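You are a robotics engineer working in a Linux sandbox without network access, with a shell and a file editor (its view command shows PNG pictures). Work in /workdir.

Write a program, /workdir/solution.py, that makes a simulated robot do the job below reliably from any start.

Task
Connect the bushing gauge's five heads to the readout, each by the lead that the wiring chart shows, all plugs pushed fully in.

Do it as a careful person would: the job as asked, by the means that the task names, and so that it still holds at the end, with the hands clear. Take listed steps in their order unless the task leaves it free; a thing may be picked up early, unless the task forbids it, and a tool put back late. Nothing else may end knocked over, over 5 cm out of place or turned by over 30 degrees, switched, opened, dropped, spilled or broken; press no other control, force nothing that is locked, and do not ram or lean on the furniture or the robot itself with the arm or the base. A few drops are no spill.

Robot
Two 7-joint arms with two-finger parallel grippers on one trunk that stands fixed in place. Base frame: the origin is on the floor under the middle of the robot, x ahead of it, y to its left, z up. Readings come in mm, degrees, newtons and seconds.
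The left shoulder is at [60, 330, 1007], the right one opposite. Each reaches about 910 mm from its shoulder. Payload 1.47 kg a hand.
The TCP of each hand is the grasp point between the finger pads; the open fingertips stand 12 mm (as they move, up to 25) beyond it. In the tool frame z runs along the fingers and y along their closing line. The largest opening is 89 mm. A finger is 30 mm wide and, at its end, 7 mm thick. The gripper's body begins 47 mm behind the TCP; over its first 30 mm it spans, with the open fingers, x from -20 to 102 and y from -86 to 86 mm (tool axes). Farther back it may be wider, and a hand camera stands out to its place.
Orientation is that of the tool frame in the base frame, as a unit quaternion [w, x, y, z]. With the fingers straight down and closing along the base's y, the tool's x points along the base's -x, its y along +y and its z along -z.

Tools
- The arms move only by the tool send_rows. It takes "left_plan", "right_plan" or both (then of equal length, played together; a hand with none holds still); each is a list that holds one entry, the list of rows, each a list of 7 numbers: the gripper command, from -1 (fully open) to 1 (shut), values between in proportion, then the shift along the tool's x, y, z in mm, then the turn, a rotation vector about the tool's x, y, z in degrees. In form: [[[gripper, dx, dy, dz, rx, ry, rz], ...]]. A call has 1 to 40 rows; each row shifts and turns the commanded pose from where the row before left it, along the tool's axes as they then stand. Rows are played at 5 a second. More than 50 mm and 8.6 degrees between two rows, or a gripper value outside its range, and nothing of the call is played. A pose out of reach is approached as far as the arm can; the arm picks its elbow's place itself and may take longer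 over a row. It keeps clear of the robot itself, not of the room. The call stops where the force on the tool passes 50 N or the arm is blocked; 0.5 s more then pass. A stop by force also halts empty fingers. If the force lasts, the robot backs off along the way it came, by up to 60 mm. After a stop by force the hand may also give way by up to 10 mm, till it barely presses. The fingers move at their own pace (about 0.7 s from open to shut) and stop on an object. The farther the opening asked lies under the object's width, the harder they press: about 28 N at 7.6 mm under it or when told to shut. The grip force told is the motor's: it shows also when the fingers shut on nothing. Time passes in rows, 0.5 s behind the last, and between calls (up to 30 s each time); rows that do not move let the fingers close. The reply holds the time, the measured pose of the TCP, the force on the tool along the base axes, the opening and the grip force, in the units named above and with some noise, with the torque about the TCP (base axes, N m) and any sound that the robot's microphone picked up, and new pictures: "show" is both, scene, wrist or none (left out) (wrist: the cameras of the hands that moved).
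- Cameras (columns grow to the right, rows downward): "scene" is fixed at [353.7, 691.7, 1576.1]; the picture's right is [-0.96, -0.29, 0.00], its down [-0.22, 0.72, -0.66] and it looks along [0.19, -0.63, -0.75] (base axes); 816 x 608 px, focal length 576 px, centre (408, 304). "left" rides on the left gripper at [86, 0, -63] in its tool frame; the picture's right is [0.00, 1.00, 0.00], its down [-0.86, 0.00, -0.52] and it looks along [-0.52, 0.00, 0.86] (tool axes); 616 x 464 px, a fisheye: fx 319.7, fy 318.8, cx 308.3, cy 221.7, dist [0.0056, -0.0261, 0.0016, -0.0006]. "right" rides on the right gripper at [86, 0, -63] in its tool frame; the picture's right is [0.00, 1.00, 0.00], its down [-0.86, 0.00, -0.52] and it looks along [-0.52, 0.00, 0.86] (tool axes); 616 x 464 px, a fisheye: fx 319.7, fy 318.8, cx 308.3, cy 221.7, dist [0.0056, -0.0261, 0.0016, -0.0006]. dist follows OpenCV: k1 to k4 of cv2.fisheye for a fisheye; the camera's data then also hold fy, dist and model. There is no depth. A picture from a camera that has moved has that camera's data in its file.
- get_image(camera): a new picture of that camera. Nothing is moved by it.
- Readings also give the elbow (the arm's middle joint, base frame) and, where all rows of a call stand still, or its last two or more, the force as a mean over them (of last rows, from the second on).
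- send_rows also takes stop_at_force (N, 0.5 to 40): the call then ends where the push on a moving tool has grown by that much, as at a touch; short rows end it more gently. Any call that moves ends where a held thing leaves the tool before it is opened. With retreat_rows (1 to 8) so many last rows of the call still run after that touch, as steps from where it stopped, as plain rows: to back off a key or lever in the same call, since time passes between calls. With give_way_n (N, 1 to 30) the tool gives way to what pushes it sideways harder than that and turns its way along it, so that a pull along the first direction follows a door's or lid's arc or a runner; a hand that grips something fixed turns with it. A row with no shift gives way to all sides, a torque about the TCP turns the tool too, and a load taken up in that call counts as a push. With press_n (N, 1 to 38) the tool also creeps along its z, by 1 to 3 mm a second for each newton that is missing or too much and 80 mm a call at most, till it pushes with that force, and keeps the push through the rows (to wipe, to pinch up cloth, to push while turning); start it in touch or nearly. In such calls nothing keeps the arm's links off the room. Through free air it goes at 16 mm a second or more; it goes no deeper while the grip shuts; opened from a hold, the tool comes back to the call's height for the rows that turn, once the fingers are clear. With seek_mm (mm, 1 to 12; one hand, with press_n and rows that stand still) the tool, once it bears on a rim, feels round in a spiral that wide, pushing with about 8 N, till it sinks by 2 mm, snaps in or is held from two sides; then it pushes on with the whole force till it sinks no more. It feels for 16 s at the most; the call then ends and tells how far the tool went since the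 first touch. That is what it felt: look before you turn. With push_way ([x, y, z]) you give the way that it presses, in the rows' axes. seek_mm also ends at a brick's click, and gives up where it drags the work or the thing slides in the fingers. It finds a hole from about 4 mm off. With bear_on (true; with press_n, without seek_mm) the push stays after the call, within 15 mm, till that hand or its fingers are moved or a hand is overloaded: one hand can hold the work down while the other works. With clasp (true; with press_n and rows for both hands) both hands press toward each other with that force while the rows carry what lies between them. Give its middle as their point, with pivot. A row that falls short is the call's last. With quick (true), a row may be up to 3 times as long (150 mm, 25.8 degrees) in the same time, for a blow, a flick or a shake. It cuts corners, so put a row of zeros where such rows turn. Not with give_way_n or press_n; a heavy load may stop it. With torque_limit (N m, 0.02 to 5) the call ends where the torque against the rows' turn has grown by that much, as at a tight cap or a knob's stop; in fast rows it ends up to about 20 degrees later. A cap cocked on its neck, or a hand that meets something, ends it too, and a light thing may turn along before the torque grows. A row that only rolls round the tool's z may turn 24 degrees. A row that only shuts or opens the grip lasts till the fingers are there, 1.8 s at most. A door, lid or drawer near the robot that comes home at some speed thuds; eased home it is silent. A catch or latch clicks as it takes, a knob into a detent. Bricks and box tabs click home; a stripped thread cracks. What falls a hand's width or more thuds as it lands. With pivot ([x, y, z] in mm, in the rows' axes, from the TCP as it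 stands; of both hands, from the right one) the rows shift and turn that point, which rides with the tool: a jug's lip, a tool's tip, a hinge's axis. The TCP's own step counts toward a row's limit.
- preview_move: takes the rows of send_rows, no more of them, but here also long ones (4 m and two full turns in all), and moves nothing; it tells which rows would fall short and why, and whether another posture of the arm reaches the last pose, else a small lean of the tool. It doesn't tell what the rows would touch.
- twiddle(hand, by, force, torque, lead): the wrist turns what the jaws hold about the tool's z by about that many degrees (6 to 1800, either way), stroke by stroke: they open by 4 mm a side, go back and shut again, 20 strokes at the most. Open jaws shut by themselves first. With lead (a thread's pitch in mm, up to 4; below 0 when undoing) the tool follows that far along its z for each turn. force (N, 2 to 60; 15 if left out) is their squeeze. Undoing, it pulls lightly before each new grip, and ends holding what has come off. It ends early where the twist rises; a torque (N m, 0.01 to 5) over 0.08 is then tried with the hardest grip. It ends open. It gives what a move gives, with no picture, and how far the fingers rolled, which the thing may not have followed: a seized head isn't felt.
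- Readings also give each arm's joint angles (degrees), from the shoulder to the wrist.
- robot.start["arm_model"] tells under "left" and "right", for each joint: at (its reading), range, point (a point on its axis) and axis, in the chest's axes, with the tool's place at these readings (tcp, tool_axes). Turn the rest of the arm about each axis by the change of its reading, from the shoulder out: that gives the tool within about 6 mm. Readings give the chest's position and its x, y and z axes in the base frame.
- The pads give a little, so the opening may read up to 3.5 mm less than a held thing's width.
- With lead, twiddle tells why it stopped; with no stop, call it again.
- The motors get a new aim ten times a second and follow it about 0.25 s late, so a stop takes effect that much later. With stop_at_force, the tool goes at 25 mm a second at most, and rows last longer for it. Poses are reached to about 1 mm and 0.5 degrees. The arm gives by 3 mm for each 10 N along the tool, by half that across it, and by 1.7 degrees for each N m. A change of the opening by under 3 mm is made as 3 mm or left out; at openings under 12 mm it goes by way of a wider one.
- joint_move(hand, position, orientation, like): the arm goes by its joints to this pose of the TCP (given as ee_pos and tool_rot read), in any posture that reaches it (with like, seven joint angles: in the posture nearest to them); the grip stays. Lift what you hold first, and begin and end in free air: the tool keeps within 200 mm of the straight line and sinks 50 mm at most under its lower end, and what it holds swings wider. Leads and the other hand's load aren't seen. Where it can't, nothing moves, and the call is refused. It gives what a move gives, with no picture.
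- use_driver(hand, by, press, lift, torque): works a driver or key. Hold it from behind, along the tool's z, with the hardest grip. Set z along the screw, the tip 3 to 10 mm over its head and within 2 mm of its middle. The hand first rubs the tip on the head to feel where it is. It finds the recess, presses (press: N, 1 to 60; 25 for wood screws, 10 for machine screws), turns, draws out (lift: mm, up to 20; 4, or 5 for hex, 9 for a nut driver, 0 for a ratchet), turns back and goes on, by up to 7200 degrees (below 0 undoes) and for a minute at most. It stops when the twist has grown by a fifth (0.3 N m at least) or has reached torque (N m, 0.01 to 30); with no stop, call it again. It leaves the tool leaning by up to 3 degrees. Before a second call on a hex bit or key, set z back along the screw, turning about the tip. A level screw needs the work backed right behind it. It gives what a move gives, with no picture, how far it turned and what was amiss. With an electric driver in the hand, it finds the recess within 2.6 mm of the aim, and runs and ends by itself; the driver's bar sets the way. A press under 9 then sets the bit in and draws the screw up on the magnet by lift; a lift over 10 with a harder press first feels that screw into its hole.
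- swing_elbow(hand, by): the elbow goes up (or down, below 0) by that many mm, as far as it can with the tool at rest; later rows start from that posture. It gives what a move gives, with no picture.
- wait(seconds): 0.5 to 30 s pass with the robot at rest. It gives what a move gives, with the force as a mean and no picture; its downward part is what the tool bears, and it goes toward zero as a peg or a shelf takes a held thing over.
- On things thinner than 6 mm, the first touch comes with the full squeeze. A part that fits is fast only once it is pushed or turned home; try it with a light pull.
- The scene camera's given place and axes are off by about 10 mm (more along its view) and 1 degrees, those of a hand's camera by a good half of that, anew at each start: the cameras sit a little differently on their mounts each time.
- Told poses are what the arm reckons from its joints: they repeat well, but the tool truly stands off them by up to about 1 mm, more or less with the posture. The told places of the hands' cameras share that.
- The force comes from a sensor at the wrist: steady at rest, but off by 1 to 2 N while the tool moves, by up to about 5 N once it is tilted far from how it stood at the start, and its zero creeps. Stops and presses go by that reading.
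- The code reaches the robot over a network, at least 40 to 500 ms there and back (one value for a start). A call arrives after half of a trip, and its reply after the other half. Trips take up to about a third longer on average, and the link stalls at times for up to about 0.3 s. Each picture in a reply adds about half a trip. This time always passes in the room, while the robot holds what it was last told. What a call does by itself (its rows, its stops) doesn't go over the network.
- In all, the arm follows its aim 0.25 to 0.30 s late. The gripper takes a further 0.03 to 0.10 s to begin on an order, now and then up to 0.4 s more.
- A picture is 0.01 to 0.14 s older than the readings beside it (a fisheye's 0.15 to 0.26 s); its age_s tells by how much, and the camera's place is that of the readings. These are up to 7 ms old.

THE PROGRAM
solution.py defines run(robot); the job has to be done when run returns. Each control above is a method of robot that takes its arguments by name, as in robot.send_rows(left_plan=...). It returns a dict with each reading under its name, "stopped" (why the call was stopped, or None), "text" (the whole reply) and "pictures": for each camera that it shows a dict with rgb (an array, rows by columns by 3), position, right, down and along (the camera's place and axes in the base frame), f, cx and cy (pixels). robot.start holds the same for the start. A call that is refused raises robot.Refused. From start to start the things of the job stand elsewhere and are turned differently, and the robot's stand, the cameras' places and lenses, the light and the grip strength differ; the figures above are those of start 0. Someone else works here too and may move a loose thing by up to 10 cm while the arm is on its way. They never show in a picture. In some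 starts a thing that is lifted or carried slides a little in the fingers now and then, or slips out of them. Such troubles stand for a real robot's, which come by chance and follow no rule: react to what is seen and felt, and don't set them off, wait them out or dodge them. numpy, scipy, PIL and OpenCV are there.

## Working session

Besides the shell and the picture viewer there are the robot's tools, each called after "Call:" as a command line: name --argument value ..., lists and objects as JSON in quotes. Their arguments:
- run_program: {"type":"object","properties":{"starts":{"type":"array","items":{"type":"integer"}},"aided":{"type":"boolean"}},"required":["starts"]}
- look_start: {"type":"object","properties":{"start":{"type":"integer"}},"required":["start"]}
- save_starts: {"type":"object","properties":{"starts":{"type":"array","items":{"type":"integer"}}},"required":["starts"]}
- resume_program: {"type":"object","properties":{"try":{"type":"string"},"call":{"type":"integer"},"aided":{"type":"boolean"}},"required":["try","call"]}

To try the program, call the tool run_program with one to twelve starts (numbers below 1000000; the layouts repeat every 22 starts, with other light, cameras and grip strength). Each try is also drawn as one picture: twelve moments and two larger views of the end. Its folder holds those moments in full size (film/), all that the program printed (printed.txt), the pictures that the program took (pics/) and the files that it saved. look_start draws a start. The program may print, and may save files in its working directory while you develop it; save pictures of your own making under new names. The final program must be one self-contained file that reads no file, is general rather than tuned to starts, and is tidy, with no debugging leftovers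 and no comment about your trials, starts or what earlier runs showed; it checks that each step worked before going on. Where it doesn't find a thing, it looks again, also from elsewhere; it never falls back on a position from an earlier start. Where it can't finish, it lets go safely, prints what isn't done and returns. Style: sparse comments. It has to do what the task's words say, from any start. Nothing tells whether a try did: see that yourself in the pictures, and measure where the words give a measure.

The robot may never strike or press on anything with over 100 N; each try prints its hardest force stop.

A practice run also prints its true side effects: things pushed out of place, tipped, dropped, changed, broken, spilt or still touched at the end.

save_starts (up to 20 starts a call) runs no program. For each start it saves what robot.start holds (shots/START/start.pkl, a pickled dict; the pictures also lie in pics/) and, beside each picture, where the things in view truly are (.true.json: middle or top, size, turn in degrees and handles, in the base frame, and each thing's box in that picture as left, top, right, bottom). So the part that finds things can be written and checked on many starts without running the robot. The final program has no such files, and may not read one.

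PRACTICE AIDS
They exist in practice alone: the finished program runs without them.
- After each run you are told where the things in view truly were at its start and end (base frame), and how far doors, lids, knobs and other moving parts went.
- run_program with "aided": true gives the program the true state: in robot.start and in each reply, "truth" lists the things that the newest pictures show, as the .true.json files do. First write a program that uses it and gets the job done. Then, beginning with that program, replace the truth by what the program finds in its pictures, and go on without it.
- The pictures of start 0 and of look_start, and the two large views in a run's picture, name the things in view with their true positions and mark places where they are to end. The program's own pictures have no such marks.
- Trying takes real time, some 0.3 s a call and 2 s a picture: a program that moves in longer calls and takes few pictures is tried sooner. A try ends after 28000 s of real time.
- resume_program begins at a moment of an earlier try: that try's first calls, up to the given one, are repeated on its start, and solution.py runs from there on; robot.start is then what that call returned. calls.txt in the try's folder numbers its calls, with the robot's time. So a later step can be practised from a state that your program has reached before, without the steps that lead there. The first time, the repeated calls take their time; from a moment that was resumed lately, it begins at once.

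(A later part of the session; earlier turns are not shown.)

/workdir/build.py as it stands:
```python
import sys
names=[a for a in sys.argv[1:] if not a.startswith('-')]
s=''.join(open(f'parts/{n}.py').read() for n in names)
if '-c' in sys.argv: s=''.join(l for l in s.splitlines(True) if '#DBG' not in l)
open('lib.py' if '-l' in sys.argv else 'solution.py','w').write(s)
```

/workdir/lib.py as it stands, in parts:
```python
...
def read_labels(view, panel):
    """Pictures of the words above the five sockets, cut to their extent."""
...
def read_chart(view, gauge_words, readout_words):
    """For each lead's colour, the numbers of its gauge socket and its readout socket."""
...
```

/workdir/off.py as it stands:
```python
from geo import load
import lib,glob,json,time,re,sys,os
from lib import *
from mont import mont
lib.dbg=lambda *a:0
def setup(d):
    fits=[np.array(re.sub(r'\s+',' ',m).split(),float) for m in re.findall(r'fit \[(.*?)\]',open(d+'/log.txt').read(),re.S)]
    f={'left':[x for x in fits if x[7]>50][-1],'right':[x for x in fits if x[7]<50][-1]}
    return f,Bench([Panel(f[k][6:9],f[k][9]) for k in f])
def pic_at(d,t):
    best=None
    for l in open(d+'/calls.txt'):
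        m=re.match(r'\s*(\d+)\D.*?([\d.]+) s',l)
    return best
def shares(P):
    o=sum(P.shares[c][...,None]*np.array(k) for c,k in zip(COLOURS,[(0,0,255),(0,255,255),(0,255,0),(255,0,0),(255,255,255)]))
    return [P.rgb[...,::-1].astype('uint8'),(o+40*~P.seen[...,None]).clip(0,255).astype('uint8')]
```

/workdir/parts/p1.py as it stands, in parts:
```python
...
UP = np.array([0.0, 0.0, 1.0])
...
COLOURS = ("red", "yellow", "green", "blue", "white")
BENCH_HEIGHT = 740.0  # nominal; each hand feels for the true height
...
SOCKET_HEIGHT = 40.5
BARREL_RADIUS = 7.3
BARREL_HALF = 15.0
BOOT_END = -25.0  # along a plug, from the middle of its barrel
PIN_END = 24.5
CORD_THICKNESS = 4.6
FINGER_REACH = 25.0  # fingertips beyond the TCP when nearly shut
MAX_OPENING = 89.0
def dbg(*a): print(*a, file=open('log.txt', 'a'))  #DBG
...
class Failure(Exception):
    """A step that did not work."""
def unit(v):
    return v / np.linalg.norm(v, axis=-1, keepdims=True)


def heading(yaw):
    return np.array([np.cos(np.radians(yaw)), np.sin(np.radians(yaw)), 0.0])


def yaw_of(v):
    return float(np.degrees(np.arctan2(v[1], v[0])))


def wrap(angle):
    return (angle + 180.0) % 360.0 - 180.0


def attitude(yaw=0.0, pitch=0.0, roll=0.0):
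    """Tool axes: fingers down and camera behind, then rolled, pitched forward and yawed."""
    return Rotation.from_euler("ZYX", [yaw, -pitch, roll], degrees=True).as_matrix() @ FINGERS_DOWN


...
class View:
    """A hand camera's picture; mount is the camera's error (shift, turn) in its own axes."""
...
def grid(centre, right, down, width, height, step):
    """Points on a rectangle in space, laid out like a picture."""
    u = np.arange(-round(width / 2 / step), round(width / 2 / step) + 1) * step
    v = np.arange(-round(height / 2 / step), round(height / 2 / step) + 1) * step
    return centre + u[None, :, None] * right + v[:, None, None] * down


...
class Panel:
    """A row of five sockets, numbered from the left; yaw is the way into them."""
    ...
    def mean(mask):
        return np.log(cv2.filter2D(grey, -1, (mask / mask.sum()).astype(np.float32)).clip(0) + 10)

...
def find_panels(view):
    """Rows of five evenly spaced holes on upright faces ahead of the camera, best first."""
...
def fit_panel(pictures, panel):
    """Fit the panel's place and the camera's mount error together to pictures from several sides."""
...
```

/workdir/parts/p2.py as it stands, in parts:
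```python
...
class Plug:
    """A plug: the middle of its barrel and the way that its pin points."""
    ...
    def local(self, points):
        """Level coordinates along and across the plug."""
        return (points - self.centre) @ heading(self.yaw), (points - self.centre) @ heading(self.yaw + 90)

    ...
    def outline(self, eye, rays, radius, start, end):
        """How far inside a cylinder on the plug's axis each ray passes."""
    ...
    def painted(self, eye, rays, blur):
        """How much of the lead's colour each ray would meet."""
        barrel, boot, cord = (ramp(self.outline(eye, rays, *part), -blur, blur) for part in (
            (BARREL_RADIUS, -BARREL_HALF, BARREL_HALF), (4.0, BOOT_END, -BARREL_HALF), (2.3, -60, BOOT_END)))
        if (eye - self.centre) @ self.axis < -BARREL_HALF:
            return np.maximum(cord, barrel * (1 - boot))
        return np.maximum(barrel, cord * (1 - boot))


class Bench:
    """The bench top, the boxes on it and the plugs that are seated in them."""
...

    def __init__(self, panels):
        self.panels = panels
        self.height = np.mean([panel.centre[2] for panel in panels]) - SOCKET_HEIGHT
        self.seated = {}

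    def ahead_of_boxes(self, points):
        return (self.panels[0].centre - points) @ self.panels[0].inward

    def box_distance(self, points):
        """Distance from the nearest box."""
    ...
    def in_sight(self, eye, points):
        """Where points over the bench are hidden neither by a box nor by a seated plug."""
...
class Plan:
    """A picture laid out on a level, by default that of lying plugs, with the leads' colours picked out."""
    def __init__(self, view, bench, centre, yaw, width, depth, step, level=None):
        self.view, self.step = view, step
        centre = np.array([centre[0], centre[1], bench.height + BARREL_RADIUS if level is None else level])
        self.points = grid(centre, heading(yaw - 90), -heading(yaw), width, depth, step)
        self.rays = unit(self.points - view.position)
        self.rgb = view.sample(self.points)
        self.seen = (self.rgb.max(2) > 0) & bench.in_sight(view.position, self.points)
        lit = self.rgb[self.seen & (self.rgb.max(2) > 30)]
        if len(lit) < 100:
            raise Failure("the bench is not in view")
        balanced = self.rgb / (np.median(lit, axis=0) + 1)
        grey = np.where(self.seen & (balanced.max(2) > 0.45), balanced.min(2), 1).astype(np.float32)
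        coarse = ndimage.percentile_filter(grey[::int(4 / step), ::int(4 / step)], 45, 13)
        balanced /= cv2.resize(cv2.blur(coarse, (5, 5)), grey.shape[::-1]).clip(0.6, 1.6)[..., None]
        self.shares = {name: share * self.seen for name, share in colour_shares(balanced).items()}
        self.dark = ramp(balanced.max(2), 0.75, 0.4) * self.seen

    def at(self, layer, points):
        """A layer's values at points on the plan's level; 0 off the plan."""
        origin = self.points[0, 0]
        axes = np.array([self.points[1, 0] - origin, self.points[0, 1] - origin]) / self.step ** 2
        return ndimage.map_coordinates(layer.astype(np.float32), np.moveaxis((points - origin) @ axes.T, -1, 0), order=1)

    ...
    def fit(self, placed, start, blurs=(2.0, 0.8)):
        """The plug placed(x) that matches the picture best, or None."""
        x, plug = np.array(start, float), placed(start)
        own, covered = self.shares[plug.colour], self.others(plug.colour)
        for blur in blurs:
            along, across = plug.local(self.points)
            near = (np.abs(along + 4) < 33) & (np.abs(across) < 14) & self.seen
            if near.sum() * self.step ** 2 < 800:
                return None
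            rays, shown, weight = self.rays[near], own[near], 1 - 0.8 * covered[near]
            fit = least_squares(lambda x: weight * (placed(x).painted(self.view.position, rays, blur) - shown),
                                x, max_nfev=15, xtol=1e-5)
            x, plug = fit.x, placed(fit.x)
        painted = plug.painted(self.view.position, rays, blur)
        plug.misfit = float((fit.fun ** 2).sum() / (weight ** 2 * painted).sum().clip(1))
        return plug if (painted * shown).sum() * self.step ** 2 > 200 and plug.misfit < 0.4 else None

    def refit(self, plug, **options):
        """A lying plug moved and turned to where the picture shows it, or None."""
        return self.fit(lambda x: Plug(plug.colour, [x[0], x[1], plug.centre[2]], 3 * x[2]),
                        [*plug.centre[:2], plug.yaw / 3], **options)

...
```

View /workdir/v/a.png

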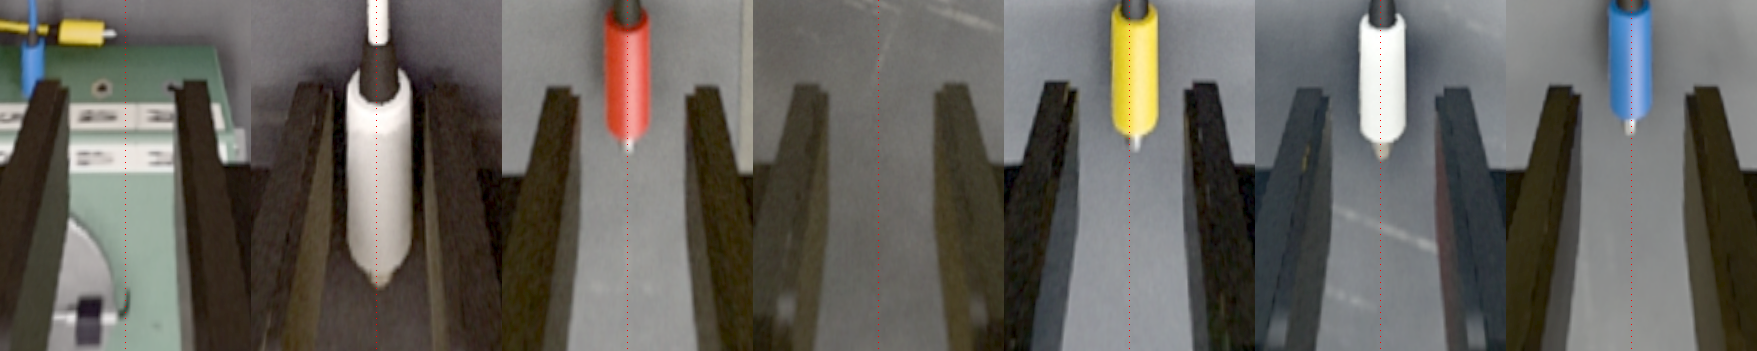

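```bash
cd /workdir && python - <<'E'
s=open('parts/p1.py').read()
s=s.replace("BARREL_RADIUS = 7.3","BARREL_RADIUS = 6.5")
open('parts/p1.py','w').write(s)
s=open('parts/p2.py').read()
s=s.replace("""(BARREL_RADIUS, -BARREL_HALF, BARREL_HALF), (4.0""","""(BARREL_RADIUS + 0.5, -BARREL_HALF, BARREL_HALF), (4.0""")
s=s.replace("""    def __init__(self, panels):
        self.panels = panels
        self.height = np.mean([panel.centre[2] for panel in panels]) - SOCKET_HEIGHT
        self.seated = {}
""","""    def __init__(self, panels, height, seated):
        self.panels, self.height, self.seated = panels, height, seated
""")
s=s.replace("""        self.seen = (self.rgb.max(2) > 0) & bench.in_sight(view.position, self.points)
""","""        self.seen = self.rgb.max(2) > 0
        self.seen &= bench.in_sight(view.position, self.points) if level is None else bench.box_distance(self.points) > 4
""")
s=s.replace("""            if near.sum() * self.step ** 2 < 800:
                return None""","""            if near.sum() * self.step ** 2 < 500:
                return None""")
s=s.replace("""(painted * shown).sum() * self.step ** 2 > 200 and""","""(painted * shown).sum() * self.step ** 2 > 150 and""")
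open('parts/p2.py','w').write(s)
E
cat > parts/p2b.py <<'E'


# ---------------------------------------------------------------- grasps

GRIP_OFFSET = -8.0  # fingers this far back on the barrel stay clear of the box when the plug is home
FINGER_HALF_WIDTH = 15.0
FINGER_THICKNESS = 7.0
WIDE, NARROW = 22.0, 18.0


def hand_hull(opening):
    """Points on the outside of the gripper, in tool axes."""
    back = np.arange(0.0, 73.0, 4.0)
    half = opening / 2 + np.interp(back, [0, 55, 59, 72], [FINGER_THICKNESS, 37, 47, 52])
    fingers = [(x, side * y, FINGER_REACH - b) for b, y in zip(back, half) for side in (-1, 1) for x in (-15, 0, 15)]
    return np.array(fingers + [(x, y, -45) for x in (-20, 20, 60, 102) for y in (-45, 0, 45)])


class Grasp:
    """A pose for the open fingers round a lying plug. The hand may lean aside, or stay above a cord."""

    def __init__(self, plug, offset=GRIP_OFFSET, lean=0.0, opening=WIDE, raised=0.0):
        self.plug, self.offset, self.lean, self.opening, self.raised = plug, offset, lean, opening, raised
        self.axes = attitude(plug.yaw, 0, lean)
        self.tips = max(raised, (opening / 2 + FINGER_THICKNESS) * abs(np.sin(np.radians(lean))))
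        depth = (BARREL_RADIUS - self.tips) / np.cos(np.radians(lean))
        self.position = plug.centre + offset * plug.axis + (depth - FINGER_REACH) * self.axes[:, 2]
        self.firm = depth > 4.5 and abs(offset - GRIP_OFFSET) < 3

    def on(self, plug):
        return Grasp(plug, self.offset, self.lean, self.opening, self.raised)

    def pose(self, back=0.0):
        return self.position - back * self.axes[:, 2], self.axes

    def clearance(self, bench):
        hull = self.position + hand_hull(self.opening) @ self.axes.T
        way_in = hull[:6] - np.arange(5, 50, 5)[:, None, None] * self.axes[:, 2]
        return bench.clearance(np.concatenate([hull, way_in.reshape(-1, 3)]))

    def footprint(self, inner=BARREL_RADIUS + 1.5):
        """Points on the level of the plug that the fingers land on and sweep over."""
        along = self.offset + np.arange(-FINGER_HALF_WIDTH - 1, FINGER_HALF_WIDTH + 2)
        across = np.arange(inner, self.opening / 2 + FINGER_THICKNESS + 1.5)
        across = np.r_[-across, across]
        return self.plug.centre + along[:, None, None] * self.plug.axis + across[:, None] * heading(self.plug.yaw + 90)


class Clutter:
    """What lies round a plug: cords, other plugs, and cords that cross over it."""

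    def __init__(self, plan, plug):
        self.plan = plan
        along, across = plug.local(plan.points)
        itself = (along > -50) & (along < PIN_END + 4) & (np.abs(across) < BARREL_RADIUS + 4)
        self.cords = np.maximum(plan.others(plug.colour), plan.shares[plug.colour] * ~itself) > 0.5
        self.cords &= ~((along > BARREL_HALF - 2) & (along < PIN_END + 4) & (np.abs(across) < 4))
        self.plugs = np.zeros_like(self.cords)
        for colour in COLOURS:
            for other in plan.plugs(colour):
                if np.linalg.norm(other.centre - plug.centre) > 10:
                    self.plugs |= other.distance(plan.points) < 0
        on_top = self.cords & (along > BOOT_END) & (along < BARREL_HALF) & (np.abs(across) < 4)
        self.crossing = np.zeros_like(self.cords)
        if on_top.sum() * plan.step ** 2 > 12:
            self.crossing = self.cords & (ndimage.distance_transform_edt(~on_top) * plan.step < 25)

    def area(self, layer, points):
        return float(self.plan.at(layer, points).sum())


def least_lean(plug, offset, opening, bench, limit):
    """The most upright grasp that keeps the hand off the boxes and the seated plugs, or None."""
    for lean in sorted(np.arange(-limit, limit + 1, 2.5), key=abs):
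        grasp = Grasp(plug, offset, lean, opening)
        if grasp.clearance(bench) > (3 if abs(lean) < 15 else 1.5):
            return grasp
    return None


def choose_grasp(clutter, plug, bench):
    """The best way to take hold of a lying plug, or None."""
    options = []
    for offset, opening in itertools.product((GRIP_OFFSET, -4, -12, 0, -16, 5, -20, 10, 15, 19), (WIDE, NARROW)):
        grasp = least_lean(plug, offset, opening, bench, 10 if opening == WIDE else 32.5)
        if grasp is None:
            continue
        footprint = grasp.footprint()
        cost = 0.1 * abs(offset - GRIP_OFFSET) + 0.005 * grasp.lean ** 2 + 0.1 * (WIDE - opening)
        cost += 0.5 * clutter.area(clutter.plugs, footprint) + 0.2 * clutter.area(clutter.crossing, footprint)
        cords = clutter.area(clutter.cords, footprint)
        if cords > 6:
            cost += 2 + 0.002 * cords
            grasp = Grasp(plug, offset, grasp.lean, opening, CORD_THICKNESS)
        options.append((cost, grasp))
    cost, grasp = min(options, key=lambda option: option[0], default=(np.inf, None))
    if grasp: dbg('   grasp', plug.centre.round(1), round(plug.yaw), 'cost', round(cost, 1), 'off', grasp.offset, 'lean', grasp.lean, grasp.opening, grasp.raised)  #DBG
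    return grasp if cost < 15 else None


def choose_pinch(plan, colour, end, bench):
    """A place to pinch a lead's cord near its loose end, where nothing else is in the way."""
    own = plan.shares[colour].astype(np.float32)
    inside = ndimage.distance_transform_edt(own > 0.5) * plan.step
    barrels = ndimage.distance_transform_edt(inside < 5) * plan.step
    distance = np.linalg.norm(plan.points - end, axis=2)
    ridge = (inside > 1.2) & (inside > ndimage.maximum_filter(inside, 5) - 0.3) & (barrels > 25) & (distance < 170)
    others = np.maximum(plan.others(colour), barrels < 12)
    options = []
    for point in plan.points[ridge][::max(1, ridge.sum() // 120)]:
        ways = np.array([heading(yaw) for yaw in range(0, 180, 6)])
        straight = plan.at(own, point + np.arange(-14, 15, 2)[:, None, None] * ways).mean(0)
        way = ways[straight.argmax()] * np.sign(ways[straight.argmax()] @ (end - point))
        grasp = least_lean(Plug(colour, point, yaw_of(way)), 0, NARROW, bench, 5)
        if grasp and straight.max() > 0.7 and bench.ahead_of_boxes(point) < bench.FRONT - 15:
            cost = 0.03 * np.linalg.norm(point - end) + 0.2 * plan.at(others, grasp.footprint(0)).sum()
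            options.append((cost + 0.2 * plan.at(own, grasp.footprint()).sum(), grasp))
    if not options:
        raise Failure(f"the {colour} cord cannot be pinched")
    return min(options, key=lambda option: option[0])[1]


def clear_spot(clutter, plug, bench, natural_yaw):
    """A place nearby where the plug can lie free, so that upright fingers get a firm grip."""
    plan = clutter.plan
    room = ndimage.distance_transform_edt(plan.seen & ~clutter.cords & ~clutter.plugs) * plan.step
    spots = []
    for turn in (0, -20, 20, -40, 40):
        yaw = plug.yaw + turn
        centres = grid(plug.centre, heading(yaw), heading(yaw + 90), 180, 220, 5).reshape(-1, 3)
        centres = centres[(bench.box_distance(centres) > 50) & (bench.ahead_of_boxes(centres) < bench.FRONT - 30)]
        free = plan.at(room, centres[:, None] + np.arange(-30, 21, 5)[:, None] * heading(yaw)).min(1)
        shift = centres - plug.centre
        cost = (0.02 * np.linalg.norm(shift, axis=1) + 0.02 * (shift @ plug.axis).clip(0) + 0.02 * abs(turn)
                + 0.005 * abs(wrap(yaw - natural_yaw)) + 0.15 * (25 - free).clip(0) + 0.6 * (20 - free).clip(0))
        spots += [(c, centre, yaw) for c, centre in zip(cost, centres)]
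    for _, centre, yaw in sorted(spots, key=lambda spot: spot[0]):
        spot = Plug(plug.colour, centre, yaw)
        if Grasp(spot).clearance(bench) > 8:
            return spot
    raise Failure(f"there is no clear place for the {plug.colour} plug")
E
cat > parts/p4.py <<'E'


# ---------------------------------------------------------------- motion

class Hand:
    """One arm with its gripper and camera."""

    CAMERA = np.array([86.0, 0.0, -63.0])
    ELBOW_OUT = [-55, 25, 85, 112, -25, 70, -137]

    def __init__(self, robot, side):
        self.robot, self.side = robot, side
        self.outward = 1 if side == "left" else -1
        self.mount = np.zeros(6)
        self.take(robot.start)
        self.grip = self.command_for(self.read("opening"))

    def read(self, name):
        return np.asarray(self.reply[f"{self.side}_{name}"], float)

    def take(self, reply):
        self.reply = reply
        self.position = self.read("ee_pos")
        self.axes = Rotation.from_quat(np.roll(self.read("tool_rot"), -1)).as_matrix()

    @staticmethod
    def command_for(opening):
        return float(np.clip(1 - 2 * opening / MAX_OPENING, -1, 1))

    def reachable_yaw(self, yaw):
        """The yaw counted the way that this wrist can turn."""
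        return self.outward * ((self.outward * yaw + 40) % 360 - 40)

    def send(self, rows, **options):
        try:
            self.take(self.robot.send_rows(**{f"{self.side}_plan": [rows]}, **options))
        except self.robot.Refused as refusal:
            raise Failure(f"a move of the {self.side} hand was refused: {refusal}")
        return self.reply["stopped"]

    def still(self, count):
        return [[self.grip, 0, 0, 0, 0, 0, 0] for _ in range(count)]

    def rows_to(self, poses, step):
        rows, position, axes = [], self.position, self.axes
        for goal, goal_axes in poses:
            start, end = (self.reachable_yaw(yaw_of(a[:, 1]) - 90) for a in (axes, goal_axes))
            tilts = [Rotation.from_euler("z", -yaw, degrees=True) * Rotation.from_matrix(a)
                     for yaw, a in ((start, axes), (end, goal_axes))]
            tilt = (tilts[0].inv() * tilts[1]).as_rotvec(degrees=True)
            count = int(max(np.linalg.norm(goal - position) / step, (abs(end - start) + np.linalg.norm(tilt)) / 8)) + 1
            shift = (goal - position) / count
            for share in np.arange(1, count + 1) / count:
                turned = (Rotation.from_euler("z", start + share * (end - start), degrees=True) * tilts[0]
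                          * Rotation.from_rotvec(share * tilt, degrees=True)).as_matrix()
                turn = Rotation.from_matrix(axes.T @ turned).as_rotvec(degrees=True)
                rows.append([self.grip, *map(float, axes.T @ shift), *map(float, turn)])
                axes = turned
            position = goal
        return rows

    def move(self, *poses, step=40.0, settle=1, **options):
        """Go straight through poses (position, axes). Returns why the hand was stopped, if it was."""
        rows = self.rows_to(poses, step) + self.still(settle)
        for first in range(0, len(rows), 40):
            last = first + 40 >= len(rows)
            if self.send(rows[first:first + 40], **{k: v for k, v in options.items() if last or k != "show"}):
                break
        dbg('      mv', self.side[0], self.reply['t'], poses[-1][0].round(1), (self.position - poses[-1][0]).round(1), self.read('force'), self.read('opening'), self.read('joint angles')[-1], (self.reply['stopped'] or '')[:90], 'SNAP' if 'snap' in self.reply['text'] else '')  #DBG
        return self.reply["stopped"]

    def go(self, *poses, **options):
        """Move through free air and make sure that the hand arrived."""
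        position, axes = poses[-1]
        for way in (poses, poses[-1:]):
            if self.move(*way, **options):
                raise Failure(f"the {self.side} hand was {self.reply['stopped']}")
            if np.linalg.norm(self.position - position) < 4 and Rotation.from_matrix(self.axes.T @ axes).magnitude() < 0.04:
                return
        raise Failure(f"the {self.side} hand did not reach {np.round(position)}")

    def shift(self, by, **options):
        return self.move((self.position + by, self.axes), **options)

    def touch(self, by, force=3.0, step=0.8):
        """Creep on until something pushes back. Returns whether it did."""
        return bool(self.shift(by, step=step, stop_at_force=force))

    def look(self, *poses, **options):
        """A picture from the last of poses, or from here."""
        self.go(*(poses or [(self.position, self.axes)]), settle=3, show="wrist", **options)
        return View(self.reply["pictures"][self.side], self.mount)

    def camera_at(self, position, yaw, pitch=0.0):
        axes = attitude(yaw, pitch)
        return position - axes @ self.CAMERA, axes

    def open_to(self, opening):
        self.grip = self.command_for(opening)
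        self.send(self.still(2))
        dbg('      grip', self.reply['t'], opening, self.read('opening'), self.read('finger_force'), self.read('force'))  #DBG

    def rise(self, height):
        if self.position[2] < height:
            self.go((np.array([*self.position[:2], height]), self.axes))

    def reset_at(self, position, axes):
        """Go to a pose high above the bench, and stand there with the elbow out."""
        self.rise(BENCH_HEIGHT + 220)
        turn = np.roll(Rotation.from_matrix(axes).as_quat(), 1)
        try:
            self.take(self.robot.joint_move(hand=self.side, position=list(map(float, position)),
                                            orientation=turn.tolist(), like=self.ELBOW_OUT))
        except self.robot.Refused:
            dbg('   JOINT MOVE REFUSED')  #DBG
            self.go((np.asarray(position, float), axes))
        dbg('      jm', self.reply['t'], self.position, self.reply['stopped'], self.read('joint angles'), self.read('elbow'))  #DBG

    def park(self):
        self.reset_at([500, 380 * self.outward, BENCH_HEIGHT + 240], attitude(30 * self.outward))
E
cat > parts/p5.py <<'E'


# ---------------------------------------------------------------- the job

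def first_success(action, choices):
    """Try action on each of choices until it works."""
    for choice in choices[:-1]:
        try:
            return action(choice)
        except Failure as failure:
            dbg('   FAILED', failure)  #DBG
            continue
    return action(choices[-1])


class Station:
    """A hand and the box whose sockets it serves."""

    # out from the box, outward along it, up; yaw, pitch
    CALIBRATION_VIEWS = ((185, 0, 75, 0, 36), (190, 70, 100, 0, 22), (140, 0, 170, 0, 0),
                         (145, -130, 100, 42, 22), (115, -115, 150, 70, 0))
    OVERVIEWS = ((220, 70, 260), (150, 220, 240), (170, -110, 240), (90, 0, 240))
    CARRY_HEIGHT = 85.0
    TRIES = 9

    def __init__(self, hand, name):
        self.hand, self.name = hand, name
        self.panel = self.words = self.bench = None
        self.sockets = {}  # by the lead's colour
        self.failures = dict.fromkeys(COLOURS, 0)
        self.held = None  # the middle of the held plug, in tool axes
        self.rest = None  # where that plug lay when it was gripped

    def point(self, out, outward, up):
        return self.panel.point(out, -self.hand.outward * outward, up)

    def outwardness(self, point):
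        return (self.panel.centre - point) @ self.panel.right * self.hand.outward

    # ------------------------------------------------------------ measuring

    def locate(self, eye, accept):
        """Find the box from eye, measure its sockets and the camera's mount, and read its labels."""
        hand = self.hand
        hand.rise(BENCH_HEIGHT + 160)
        panels = [panel for panel in find_panels(hand.look(hand.camera_at(np.array(eye, float), 0, 29))) if accept(panel)]
        if not panels:
            raise Failure(f"the {self.name} was not found")
        self.panel = panels[0]
        pictures = [hand.look(hand.camera_at(self.point(*place), self.panel.yaw + hand.outward * yaw, pitch)).picture
                    for *place, yaw, pitch in self.CALIBRATION_VIEWS]
        self.panel, hand.mount = fit_panel(pictures, self.panel)
        self.words = read_labels(View(pictures[0], hand.mount), self.panel)

    def overview(self, place):
        self.hand.reset_at(*self.hand.camera_at(self.point(*place), self.panel.yaw + 10 * self.hand.outward))
        return Plan(self.hand.look(), self.bench, self.point(90, place[1], 0), self.panel.yaw, 720, 320, 1.0)

    def feel_bench(self, place):
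        """Touch the bench where it is bare, to learn its height as this arm reckons it."""
        hand, bench = self.hand, self.bench
        plan = self.overview(place)
        room = ndimage.distance_transform_edt(np.pad(plan.seen & (plan.others(None) < 0.5), 1))[1:-1, 1:-1] * plan.step
        cost = np.linalg.norm(plan.points - self.point(120, 120, 0), axis=2) + 20 * (35 - room).clip(0)
        cost[bench.ahead_of_boxes(plan.points) < 80] = np.inf
        spot = Plug(None, plan.points[np.unravel_index(cost.argmin(), cost.shape)], self.panel.yaw + 90 * hand.outward)
        grasp = Grasp(spot, offset=0)
        hand.grip = hand.command_for(WIDE)
        hand.go(grasp.pose(100), grasp.pose(25))
        hand.move(grasp.pose(9), step=5, stop_at_force=5)
        touched = hand.touch(-16 * UP)
        height = hand.position[2] - FINGER_REACH
        hand.rise(bench.height + 80)
        dbg('   bench', round(bench.height, 1), round(height, 1), spot.centre.round())  #DBG
        if not touched or abs(height - bench.height) > 4:
            raise Failure("the bench was not felt where it was seen")
        bench.height = height
        self.panel = Panel([*self.panel.centre[:2], height + SOCKET_HEIGHT], self.panel.yaw)

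    def home(self, colour):
        """A plug as it stands when it is fully in this colour's socket."""
        return Plug(colour, self.panel.sockets[self.sockets[colour]] - BARREL_HALF * self.panel.inward, self.panel.yaw)

    def pending(self):
        return [colour for colour in self.sockets if (self.name, colour) not in self.bench.seated]

    def inspect(self):
        """Look at the sockets; returns how far each colour's plug stands out of its socket, if it is there."""
        gaps = {}
        for outward in (0, 50, -50):
            self.hand.reset_at(*self.hand.camera_at(self.point(70, outward, 225), self.panel.yaw + 10 * self.hand.outward))
            plan = Plan(self.hand.look(), self.bench, self.point(55, 0, 0), self.panel.yaw, 260, 110, 0.6,
                        level=self.panel.centre[2])
            for colour in set(self.sockets) - set(gaps):
                home = self.home(colour)
                plug = plan.fit(lambda x: Plug(colour, home.centre - x[0] * home.axis + x[1] * self.panel.right, home.yaw),
                                [1, 0], blurs=(4.0, 2.0, 0.8))
                dbg('    inspect', colour, plug and (np.round(home.local(plug.centre), 1), round(plug.misfit, 2)))  #DBG
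                if plug and abs(home.local(plug.centre)[1]) < 4 and -12 < home.local(plug.centre)[0] < 4:
                    gaps[colour] = -home.local(plug.centre)[0]
            if all(colour in gaps for colour in self.sockets if colour not in self.pending()):
                break
        return gaps

    # ------------------------------------------------------------ finding

    def loose_plugs(self, plan, colours):
        """This side's plug of each colour, as far as the plan shows them."""
        found = {}
        for colour in colours:
            plugs = plan.plugs(colour)[:2]
            if len(plugs) == 1 and not any(seated.colour == colour for seated in self.bench.seated.values()):
                points_inward = plugs[0].axis @ self.panel.right * self.hand.outward > 0
                if points_inward and self.outwardness(plugs[0].centre) < -125:
                    continue
            if plugs:
                found[colour] = max(plugs, key=lambda plug: self.outwardness(plug.centre))
        return found

    def next_colour(self, plugs):
        """The lead to go first, so that seated leads cover as few loose plugs as may be."""
        def harm(first, later):
            socket, centre = self.outwardness(self.home(first).centre), plugs[later].centre
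            beside, ahead = self.outwardness(centre) - socket, self.bench.ahead_of_boxes(centre)
            cost = 0.2 * (socket > self.outwardness(self.home(later).centre))
            if ahead < 75 and abs(beside) < 50:
                return cost + (4 if ahead < 45 else 1.5)
            return cost + 1.0 * (beside < 45) + 0.15 * (ahead < 45 or ahead > self.bench.FRONT - 45)

        return min(itertools.permutations(plugs),
                   key=lambda order: sum(harm(*pair) for pair in itertools.combinations(order, 2)))[0]

    def plan_over(self, centre, yaw):
        hand, bench = self.hand, self.bench
        ahead = bench.ahead_of_boxes(centre)
        eye = centre - self.panel.inward * (np.clip(ahead, 45, 190) - ahead) + 205 * UP
        yaw = hand.outward * np.clip(hand.outward * hand.reachable_yaw(yaw), 70, 130)
        return Plan(hand.look(hand.camera_at(eye, yaw)), bench, centre, 0, 300, 300, 0.8)

    def study(self, plug):
        """Look straight down on a plug; returns it as it lies now, and the plan of its surroundings."""
        for _ in range(3):
            plan = self.plan_over(plug.centre, plug.yaw)
            found = min(plan.plugs(plug.colour), key=lambda p: np.linalg.norm(p.centre - plug.centre), default=None)
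            if found is None:
                break
            if np.linalg.norm(found.centre - plug.centre) < 30:
                return found, plan
            plug = found
        raise Failure(f"the {plug.colour} plug is not where it was seen")

    def close_up(self, view, plug):
        """The plug as a picture from close by shows it; unchanged if it is hidden from there."""
        plan = Plan(view, self.bench, plug.centre, plug.yaw, 120, 140, 0.5)
        barrel = plug.outline(view.position, plan.rays, BARREL_RADIUS, -BARREL_HALF, BARREL_HALF) > 0
        if (plan.seen & (plan.others(plug.colour) < 0.5))[barrel].mean() < 0.6:
            dbg('    close hidden')  #DBG
            return plug
        found = plan.refit(plug, blurs=(4.0, 2.0, 0.8))
        dbg('    close', found and (np.round(plug.local(found.centre), 1), round(wrap(found.yaw - plug.yaw), 1), round(found.misfit, 2)))  #DBG
        if found is None:
            raise Failure(f"the {plug.colour} plug is no longer there")
        return found

    # ------------------------------------------------------------ picking up

    def grip(self, grasp):
        """Lower the open fingers and shut them. Returns how far short of the grasp they stopped."""
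        hand = self.hand
        if hand.move(grasp.pose(6), step=5, stop_at_force=5):
            raise Failure("the fingers met something on their way down")
        short = 0.0
        if hand.move(grasp.pose(0 if grasp.raised == grasp.tips > 0 else -4), step=0.8, stop_at_force=3):
            short = float((grasp.position - hand.position) @ grasp.axes[:, 2])
            if short > 6:
                raise Failure("the fingers landed on something")
            # the lower of two leaning fingers lifts as they shut, so the hand follows it down
            hand.shift((1.5 if abs(grasp.lean) > 12 else -0.5) * grasp.axes[:, 2], settle=0)
        hand.open_to(0)
        dbg('    grip short', round(short, 1), hand.read('opening'), hand.read('force'))  #DBG
        self.held = hand.axes.T @ (grasp.plug.centre - hand.position)
        return short

    def holds_barrel(self):
        return 11.5 < self.hand.read("opening") < 14.5

    def carried_to(self, centre, axes):
        """The pose that brings the middle of the held plug to centre."""
        return centre - axes @ self.held, axes

    def held_at(self, height=None):
        centre = self.hand.position + self.hand.axes @ self.held
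        return centre if height is None else np.array([*centre[:2], self.bench.height + height])

    def pick_up(self, plug, plan):
        """Take a plug in a firm, level grip. Returns False if there is no room for the fingers."""
        hand, clutter = self.hand, Clutter(plan, plug)
        grasp = choose_grasp(clutter, plug, self.bench)
        if grasp is None:
            return False
        hand.grip = hand.command_for(grasp.opening)
        seen = self.close_up(hand.look(grasp.pose(100), grasp.pose(40)), plug)
        along, across = plug.local(seen.centre)
        if np.hypot(along, across) > 7 or abs(wrap(seen.yaw - plug.yaw)) > 12:
            raise Failure(f"the {plug.colour} plug has moved")
        plug = Plug(plug.colour, seen.centre - 0.5 * along * plug.axis, seen.yaw)
        grasp = grasp.on(plug)
        hand.go(grasp.pose(22))
        short = self.grip(grasp)
        if not 4 < hand.read("opening") < 22:
            raise Failure(f"the fingers missed the {plug.colour} plug")
        if grasp.firm and short < 2 and abs(along) < 3 and self.holds_barrel():
            self.rest = plug
            return True
        if abs(grasp.lean) > 17:
            hand.shift(-16 * unit(grasp.axes[:, 2] * [1, 1, 0]) + 2.5 * UP, step=4)
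        self.regrip(clear_spot(clutter, plug, self.bench, 90 * hand.outward))
        return True

    def lay_down(self, spot, height):
        """Carry the held plug at that height to a spot, set it down and open the fingers."""
        hand, axes = self.hand, attitude(spot.yaw)
        over = np.array([*spot.centre[:2], self.bench.height + height])
        hand.go(self.carried_to(self.held_at(height), hand.axes), self.carried_to(over, hand.axes),
                self.carried_to(over, axes), self.carried_to(spot.centre + 8 * UP, axes), step=12)
        hand.touch(-14 * UP, force=2.5)
        hand.shift(0.6 * UP, settle=0)
        hand.open_to(WIDE)

    def regrip(self, spot):
        """Lay the held plug on a clear spot and take it again, deep between upright fingers."""
        dbg('   regrip at', spot.centre.round(1), round(spot.yaw))  #DBG
        self.lay_down(spot, 26)
        along, _ = spot.local(self.close_up(self.hand.look(), spot).centre)
        plug = Plug(spot.colour, spot.centre + along * spot.axis, spot.yaw)
        if self.grip(Grasp(plug)) > 2 or not self.holds_barrel():
            raise Failure(f"the grip on the {spot.colour} plug is not firm")
        self.rest = plug

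    def tug(self, colour, end, plan):
        """Draw a lead's loose end into the open by its cord."""
        hand, bench = self.hand, self.bench
        grasp = choose_pinch(plan, colour, end, bench)
        pull = -50 * grasp.plug.axis
        pull -= self.panel.inward * np.clip(130 - bench.ahead_of_boxes(grasp.plug.centre + pull), -90, 90)
        dbg('   tug', colour, end.round(), grasp.plug.centre.round(), round(grasp.plug.yaw), pull.round())  #DBG
        hand.grip = hand.command_for(grasp.opening)
        hand.go(grasp.pose(100), grasp.pose(22))
        self.grip(grasp)
        if 2 < hand.read("opening") < 7:
            hand.move((hand.position + 14 * UP, hand.axes), (hand.position + 14 * UP + pull, hand.axes),
                      (hand.position + 6 * UP + pull, hand.axes), step=5, stop_at_force=6)
        self.let_go()

    # ------------------------------------------------------------ plugging in

    def before(self, home, short, up=0.0):
        """The pose that holds the plug that far short of home."""
        return self.carried_to(home.centre - short * home.axis + up * UP, attitude(home.yaw))

    def short_of(self, home):
        return float((home.centre - self.held_at()) @ home.axis)

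    def plug_in(self, home):
        hand, pin = self.hand, PIN_END - BARREL_HALF
        hand.go(self.carried_to(self.held_at(self.CARRY_HEIGHT), hand.axes),
                self.before(home, pin + 25, self.CARRY_HEIGHT - SOCKET_HEIGHT), step=20)
        view = hand.look(self.before(home, pin + 14, 12), self.before(home, pin + 7), step=10)
        dbg('    standoff', self.held.round(1))  #DBG
        if not self.holds_barrel():
            raise Failure(f"the {home.colour} plug has slid in the fingers")
        hand.move(self.before(home, -4), step=0.8, stop_at_force=4)
        self.push_home(home)

    def push_home(self, home):
        """Push the held plug, whose pin is at the socket, until it snaps in; then let go of it."""
        hand, first, snapped = self.hand, self.short_of(home), False
        dbg('    first touch', round(first, 1), (hand.position - self.before(home, 0)[0])[1:].round(1))  #DBG
        for force in (12, 22, 30):
            hand.touch((10 + force / 2.6) * home.axis, force=force, step=1.0)
            snapped |= "snap" in hand.reply["text"]
            dbg('    push', force, round(first - self.short_of(home), 1), (hand.position - self.before(home, 0)[0])[1:].round(1), hand.read('force'), snapped)  #DBG
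            if force == 12 and not snapped and first - self.short_of(home) < 1.5 and first > 5:
                hand.send(hand.still(3), press_n=12, seek_mm=5, push_way=[-1, 0, 0])
                snapped |= "snap" in hand.reply["text"]
                dbg('    seek', round(first - self.short_of(home), 1), (hand.position - self.before(home, 0)[0])[1:].round(1), snapped, str(hand.reply['stopped'])[:80])  #DBG
                if not snapped and first - self.short_of(home) < 2:
                    break
            elif snapped:
                break
        if not snapped:
            hand.shift(-22 * home.axis, step=3)
            raise Failure(f"the {home.colour} plug did not snap in")
        self.rest = None
        self.bench.seated[self.name, home.colour] = home
        hand.open_to(WIDE)
        hand.shift(60 * UP, step=15)

    def let_go(self):
        """Set down whatever the hand holds, and back away."""
        hand = self.hand
        if self.rest and hand.read("opening") > 4 and self.held_at()[2] > self.bench.height + 20:
            rest, self.rest = self.rest, None
            self.lay_down(rest, self.CARRY_HEIGHT)
        self.rest = None
        if hand.read("opening") < NARROW - 2:
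            hand.open_to(NARROW)
        hand.shift(-50 * hand.axes[:, 2], step=15)

    def connect_next(self):
        """Plug in one more lead, or make it easier to get at."""
        pending = [colour for colour in self.pending() if self.failures[colour] < self.TRIES]
        least = min(self.failures[colour] // 3 for colour in pending)
        pending = [colour for colour in pending if self.failures[colour] // 3 == least]
        plugs = {}
        for place in self.OVERVIEWS:
            plugs = {**self.loose_plugs(self.overview(place), set(pending) - set(plugs)), **plugs}
            if len(plugs) == len(pending):
                break
        if not plugs:
            for colour in pending:
                self.failures[colour] += 3
            raise Failure(f"no loose plug is in sight: {pending}")
        colour = self.next_colour(plugs)
        dbg('==', self.name, colour, self.hand.reply['t'], self.hand.read('joint angles'), 'missing', set(pending) - set(plugs))  #DBG
        self.failures[colour] += 1
        plug, plan = self.study(plugs[colour])
        if self.failures[colour] % 3 and self.pick_up(plug, plan):
            self.plug_in(self.home(colour))
        else:
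            self.tug(colour, plug.centre, plan)

    def connect_all(self):
        while any(self.failures[colour] < self.TRIES for colour in self.pending()):
            try:
                self.connect_next()
            except Failure as failure:
                dbg('   FAILED', failure)  #DBG
                print(self.name, failure)  #DBG
                self.let_go()
        self.inspect()
        self.hand.park()


def run(robot):
    gauge, readout = Station(Hand(robot, "left"), "gauge"), Station(Hand(robot, "right"), "readout")
    left, right = gauge.hand, readout.hand
    right.park()
    left.park()
    first_success(lambda eye: gauge.locate(eye, lambda panel: panel.centre[1] > 50),
                  [(370, 200, 930), (400, 280, 920), (400, 120, 920)])
    left.park()
    first_success(lambda place: readout.locate(gauge.panel.point(*place), lambda panel: gauge.outwardness(panel.centre) < -240),
                  [(260, 310, 140), (210, 360, 130), (220, 270, 120)])
    right.rise(1000)
    wiring = first_success(lambda view: read_chart(right.look(right.camera_at(readout.panel.point(*view[:3]), readout.panel.yaw, view[3])), gauge.words, readout.words),
                           [(40, -60, 240, 42), (100, -30, 260, 42), (200, -60, 270, 45)])
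    right.park()
    seated = {}
    for k, station in enumerate((gauge, readout)):
        station.bench = Bench([gauge.panel, readout.panel], station.panel.centre[2] - SOCKET_HEIGHT, seated)
        station.sockets = {colour: sockets[k] for colour, sockets in wiring.items()}
        first_success(station.feel_bench, station.OVERVIEWS)
        station.connect_all()
        print(station.name, "left:", station.pending())
E
sed -i 's/Bench(\[Panel(f\[k\]\[6:9\],f\[k\]\[9\]) for k in f\])/Bench([Panel(f[k][6:9],f[k][9]) for k in f],740.3,{})/' off.py
python build.py p1 p2 p2b p3 p4 p5 && python -c "import solution"
```

```text
(no output)
```

Call:
run_program --starts '[0,9,10,19]'

```text
start 0: the program ran to its end; ended at 603 s after 269 calls; force stops 0; side effects: none; picture: runs/014_start0/film.png
truly, at the start (base frame, mm): yellow lead middle [668.0, -58.0, 743.0]; yellow plug middle [667.0, 236.0, 746.0], turned 178.0 degrees; yellow plug middle [670.0, -353.0, 746.0], turned 5.0 degrees; red lead middle [537.0, 167.0, 743.0]; red plug middle [586.0, 458.0, 746.0], turned 139.0 degrees; red plug middle [488.0, -123.0, 746.0], turned -8.0 degrees; blue lead middle [609.0, -26.0, 743.0]; blue plug middle [625.0, 268.0, 746.0], turned -3.0 degrees; blue plug middle [590.0, -320.0, 746.0], turned 176.0 degrees; white lead middle [651.0, 91.0, 743.0]; white plug middle [647.0, 386.0, 746.0], turned -179.0 degrees; white plug middle [658.0, -204.0, 746.0], turned 2.0 degrees; green lead middle [565.0, 42.0, 743.0]; green plug middle [576.0, 336.0, 746.0], turned 177.0 degrees; green plug middle [554.0, -253.0, 746.0], turned -2.0 degrees
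truly, at the end (base frame, mm): yellow lead middle [608.0, 75.0, 749.0]; yellow plug middle [675.0, 300.0, 780.0], turned -86.0 degrees; yellow plug middle [680.0, -203.0, 747.0], turned -167.0 degrees; red lead middle [563.0, 52.0, 757.0]; red plug middle [675.0, 255.0, 780.0], turned -88.0 degrees; red plug middle [675.0, -155.0, 780.0], turned -92.0 degrees; blue lead middle [619.0, 41.0, 752.0]; blue plug middle [675.0, 210.0, 780.0], turned 84.0 degrees; blue plug middle [675.0, -20.0, 780.0], turned -88.0 degrees; white lead middle [590.0, 4.0, 754.0]; white plug middle [675.0, 165.0, 780.0], turned 89.0 degrees; white plug middle [675.0, -200.0, 780.0], turned -92.0 degrees; green lead middle [534.0, 1.0, 754.0]; green plug middle [675.0, 120.0, 780.0], turned 87.0 degrees; green plug middle [675.0, -110.0, 780.0], turned -87.0 degrees; master bushing middle [778.0, 210.0, 831.0], turned -90.0 degrees
gauge left: []
readout the yellow cord cannot be pinched
readout the yellow cord cannot be pinched
readout the yellow cord cannot be pinched
readout the yellow plug is not where it was seen
readout the yellow plug is not where it was seen
readout the yellow plug is not where it was seen
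readout the yellow plug is not where it was seen
readout the yellow plug is not where it was seen
readout the yellow plug is not where it was seen
readout left: ['yellow']

start 9: the program ran to its end; ended at 580 s after 270 calls; force stops 0; side effects: none; picture: runs/014_start9/film.png
truly, at the start (base frame, mm): yellow lead middle [444.0, 15.0, 743.0]; yellow plug middle [510.0, 302.0, 746.0], turned 170.0 degrees; yellow plug middle [381.0, -273.0, 746.0], turned -12.0 degrees; red lead middle [415.0, 168.0, 743.0]; red plug middle [432.0, 463.0, 746.0], turned 11.0 degrees; red plug middle [398.0, -126.0, 746.0], turned 0.0 degrees; blue lead middle [539.0, 165.0, 743.0]; blue plug middle [563.0, 459.0, 746.0], turned -4.0 degrees; blue plug middle [513.0, -129.0, 746.0], turned 175.0 degrees; white lead middle [482.0, 99.0, 743.0]; white plug middle [491.0, 393.0, 746.0], turned 177.0 degrees; white plug middle [475.0, -195.0, 746.0], turned -1.0 degrees; green lead middle [538.0, -19.0, 743.0]; green plug middle [561.0, 275.0, 746.0], turned 175.0 degrees; green plug middle [517.0, -313.0, 746.0], turned -4.0 degrees; master bushing middle [678.0, 260.0, 831.0], turned -90.0 degrees
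truly, at the end (base frame, mm): yellow lead middle [457.0, 147.0, 754.0]; yellow plug middle [575.0, 350.0, 780.0], turned -87.0 degrees; yellow plug middle [575.0, -15.0, 780.0], turned -93.0 degrees; red lead middle [463.0, 103.0, 759.0]; red plug middle [575.0, 305.0, 780.0], turned -81.0 degrees; red plug middle [575.0, -105.0, 780.0], turned -94.0 degrees; blue lead middle [489.0, 157.0, 757.0]; blue plug middle [575.0, 260.0, 780.0], turned 89.0 degrees; blue plug middle [575.0, 30.0, 780.0], turned -89.0 degrees; white lead middle [464.0, 58.0, 754.0]; white plug middle [575.0, 215.0, 780.0], turned 87.0 degrees; white plug middle [575.0, -150.0, 779.0], turned -98.0 degrees; green lead middle [515.0, 74.0, 751.0]; green plug middle [566.0, 323.0, 747.0], turned 17.0 degrees; green plug middle [575.0, -60.0, 780.0], turned 100.0 degrees; master bushing middle [678.0, 260.0, 831.0], turned -90.0 degrees
gauge the fingers missed the green plug
gauge the fingers missed the green plug
gauge the green cord cannot be pinched
gauge the green cord cannot be pinched
gauge the green cord cannot be pinched
gauge the green cord cannot be pinched
gauge the green cord cannot be pinched
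gauge the green cord cannot be pinched
gauge the green cord cannot be pinched
gauge left: ['green']
readout left: []

start 10: the program ran to its end; ended at 528 s after 246 calls; force stops 0; side effects: none; picture: runs/014_start10/film.png
truly, at the start (base frame, mm): yellow lead middle [472.0, -199.0, 743.0]; yellow plug middle [484.0, 96.0, 746.0], turned 175.0 degrees; yellow plug middle [461.0, -493.0, 746.0], turned 8.0 degrees; red lead middle [434.0, -53.0, 743.0]; red plug middle [426.0, 242.0, 746.0], turned 19.0 degrees; red plug middle [442.0, -348.0, 746.0], turned 5.0 degrees; blue lead middle [571.0, -141.0, 744.0]; blue plug middle [603.0, 152.0, 746.0], turned 175.0 degrees; blue plug middle [553.0, -435.0, 746.0], turned 3.0 degrees; white lead middle [542.0, -6.0, 743.0]; white plug middle [563.0, 286.0, 746.0], turned 175.0 degrees; white plug middle [512.0, -297.0, 746.0], turned -4.0 degrees; green lead middle [539.0, -33.0, 743.0]; green plug middle [474.0, 252.0, 746.0], turned -170.0 degrees; green plug middle [608.0, -317.0, 746.0], turned 19.0 degrees; master bushing middle [728.0, 110.0, 831.0], turned -90.0 degrees
truly, at the end (base frame, mm): yellow lead middle [503.0, 1.0, 760.0]; yellow plug middle [625.0, 200.0, 780.0], turned -93.0 degrees; yellow plug middle [625.0, -165.0, 780.0], turned -92.0 degrees; red lead middle [510.0, -51.0, 762.0]; red plug middle [625.0, 155.0, 780.0], turned -83.0 degrees; red plug middle [625.0, -255.0, 780.0], turned -91.0 degrees; blue lead middle [508.0, -18.0, 758.0]; blue plug middle [625.0, 110.0, 780.0], turned 83.0 degrees; blue plug middle [625.0, -120.0, 780.0], turned -71.0 degrees; white lead middle [514.0, -87.0, 756.0]; white plug middle [625.0, 65.0, 780.0], turned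 17.0 degrees; white plug middle [625.0, -300.0, 780.0], turned -90.0 degrees; green lead middle [484.0, -92.0, 756.0]; green plug middle [625.0, 20.0, 780.0], turned 90.0 degrees; green plug middle [625.0, -210.0, 780.0], turned 92.0 degrees; master bushing middle [728.0, 110.0, 831.0], turned -90.0 degrees
gauge left: []
readout left: []

start 19: the program ran to its end; ended at 545 s after 229 calls; force stops 0; side effects: none; picture: runs/014_start19/film.png
truly, at the start (base frame, mm): yellow lead middle [501.0, -16.0, 743.0]; yellow plug middle [507.0, 279.0, 746.0], turned 177.0 degrees; yellow plug middle [495.0, -311.0, 746.0], turned 3.0 degrees; red lead middle [373.0, -2.0, 743.0]; red plug middle [373.0, 293.0, 746.0], turned 67.0 degrees; red plug middle [373.0, -297.0, 746.0], turned 2.0 degrees; blue lead middle [535.0, 68.0, 743.0]; blue plug middle [508.0, 362.0, 746.0], turned 6.0 degrees; blue plug middle [559.0, -225.0, 746.0], turned -176.0 degrees; white lead middle [452.0, 103.0, 743.0]; white plug middle [438.0, 398.0, 746.0], turned -176.0 degrees; white plug middle [465.0, -192.0, 746.0], turned 3.0 degrees; green lead middle [419.0, 2.0, 743.0]; green plug middle [405.0, 296.0, 746.0], turned -168.0 degrees; green plug middle [410.0, -293.0, 746.0], turned -2.0 degrees; master bushing middle [678.0, 210.0, 831.0], turned -90.0 degrees
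truly, at the end (base frame, mm): yellow lead middle [456.0, 109.0, 754.0]; yellow plug middle [575.0, 300.0, 780.0], turned 83.0 degrees; yellow plug middle [575.0, -65.0, 780.0], turned -92.0 degrees; red lead middle [462.0, 49.0, 760.0]; red plug middle [575.0, 255.0, 780.0], turned -85.0 degrees; red plug middle [575.0, -155.0, 780.0], turned -102.0 degrees; blue lead middle [444.0, 72.0, 756.0]; blue plug middle [575.0, 210.0, 780.0], turned -90.0 degrees; blue plug middle [575.0, -20.0, 780.0], turned -90.0 degrees; white lead middle [450.0, -13.0, 757.0]; white plug middle [575.0, 165.0, 780.0], turned 88.0 degrees; white plug middle [575.0, -200.0, 780.0], turned -96.0 degrees; green lead middle [431.0, 7.0, 757.0]; green plug middle [575.0, 120.0, 780.0], turned 89.0 degrees; green plug middle [575.0, -110.0, 780.0], turned -107.0 degrees; master bushing middle [678.0, 210.0, 831.0], turned -90.0 degrees
gauge left: []
readout left: []
```

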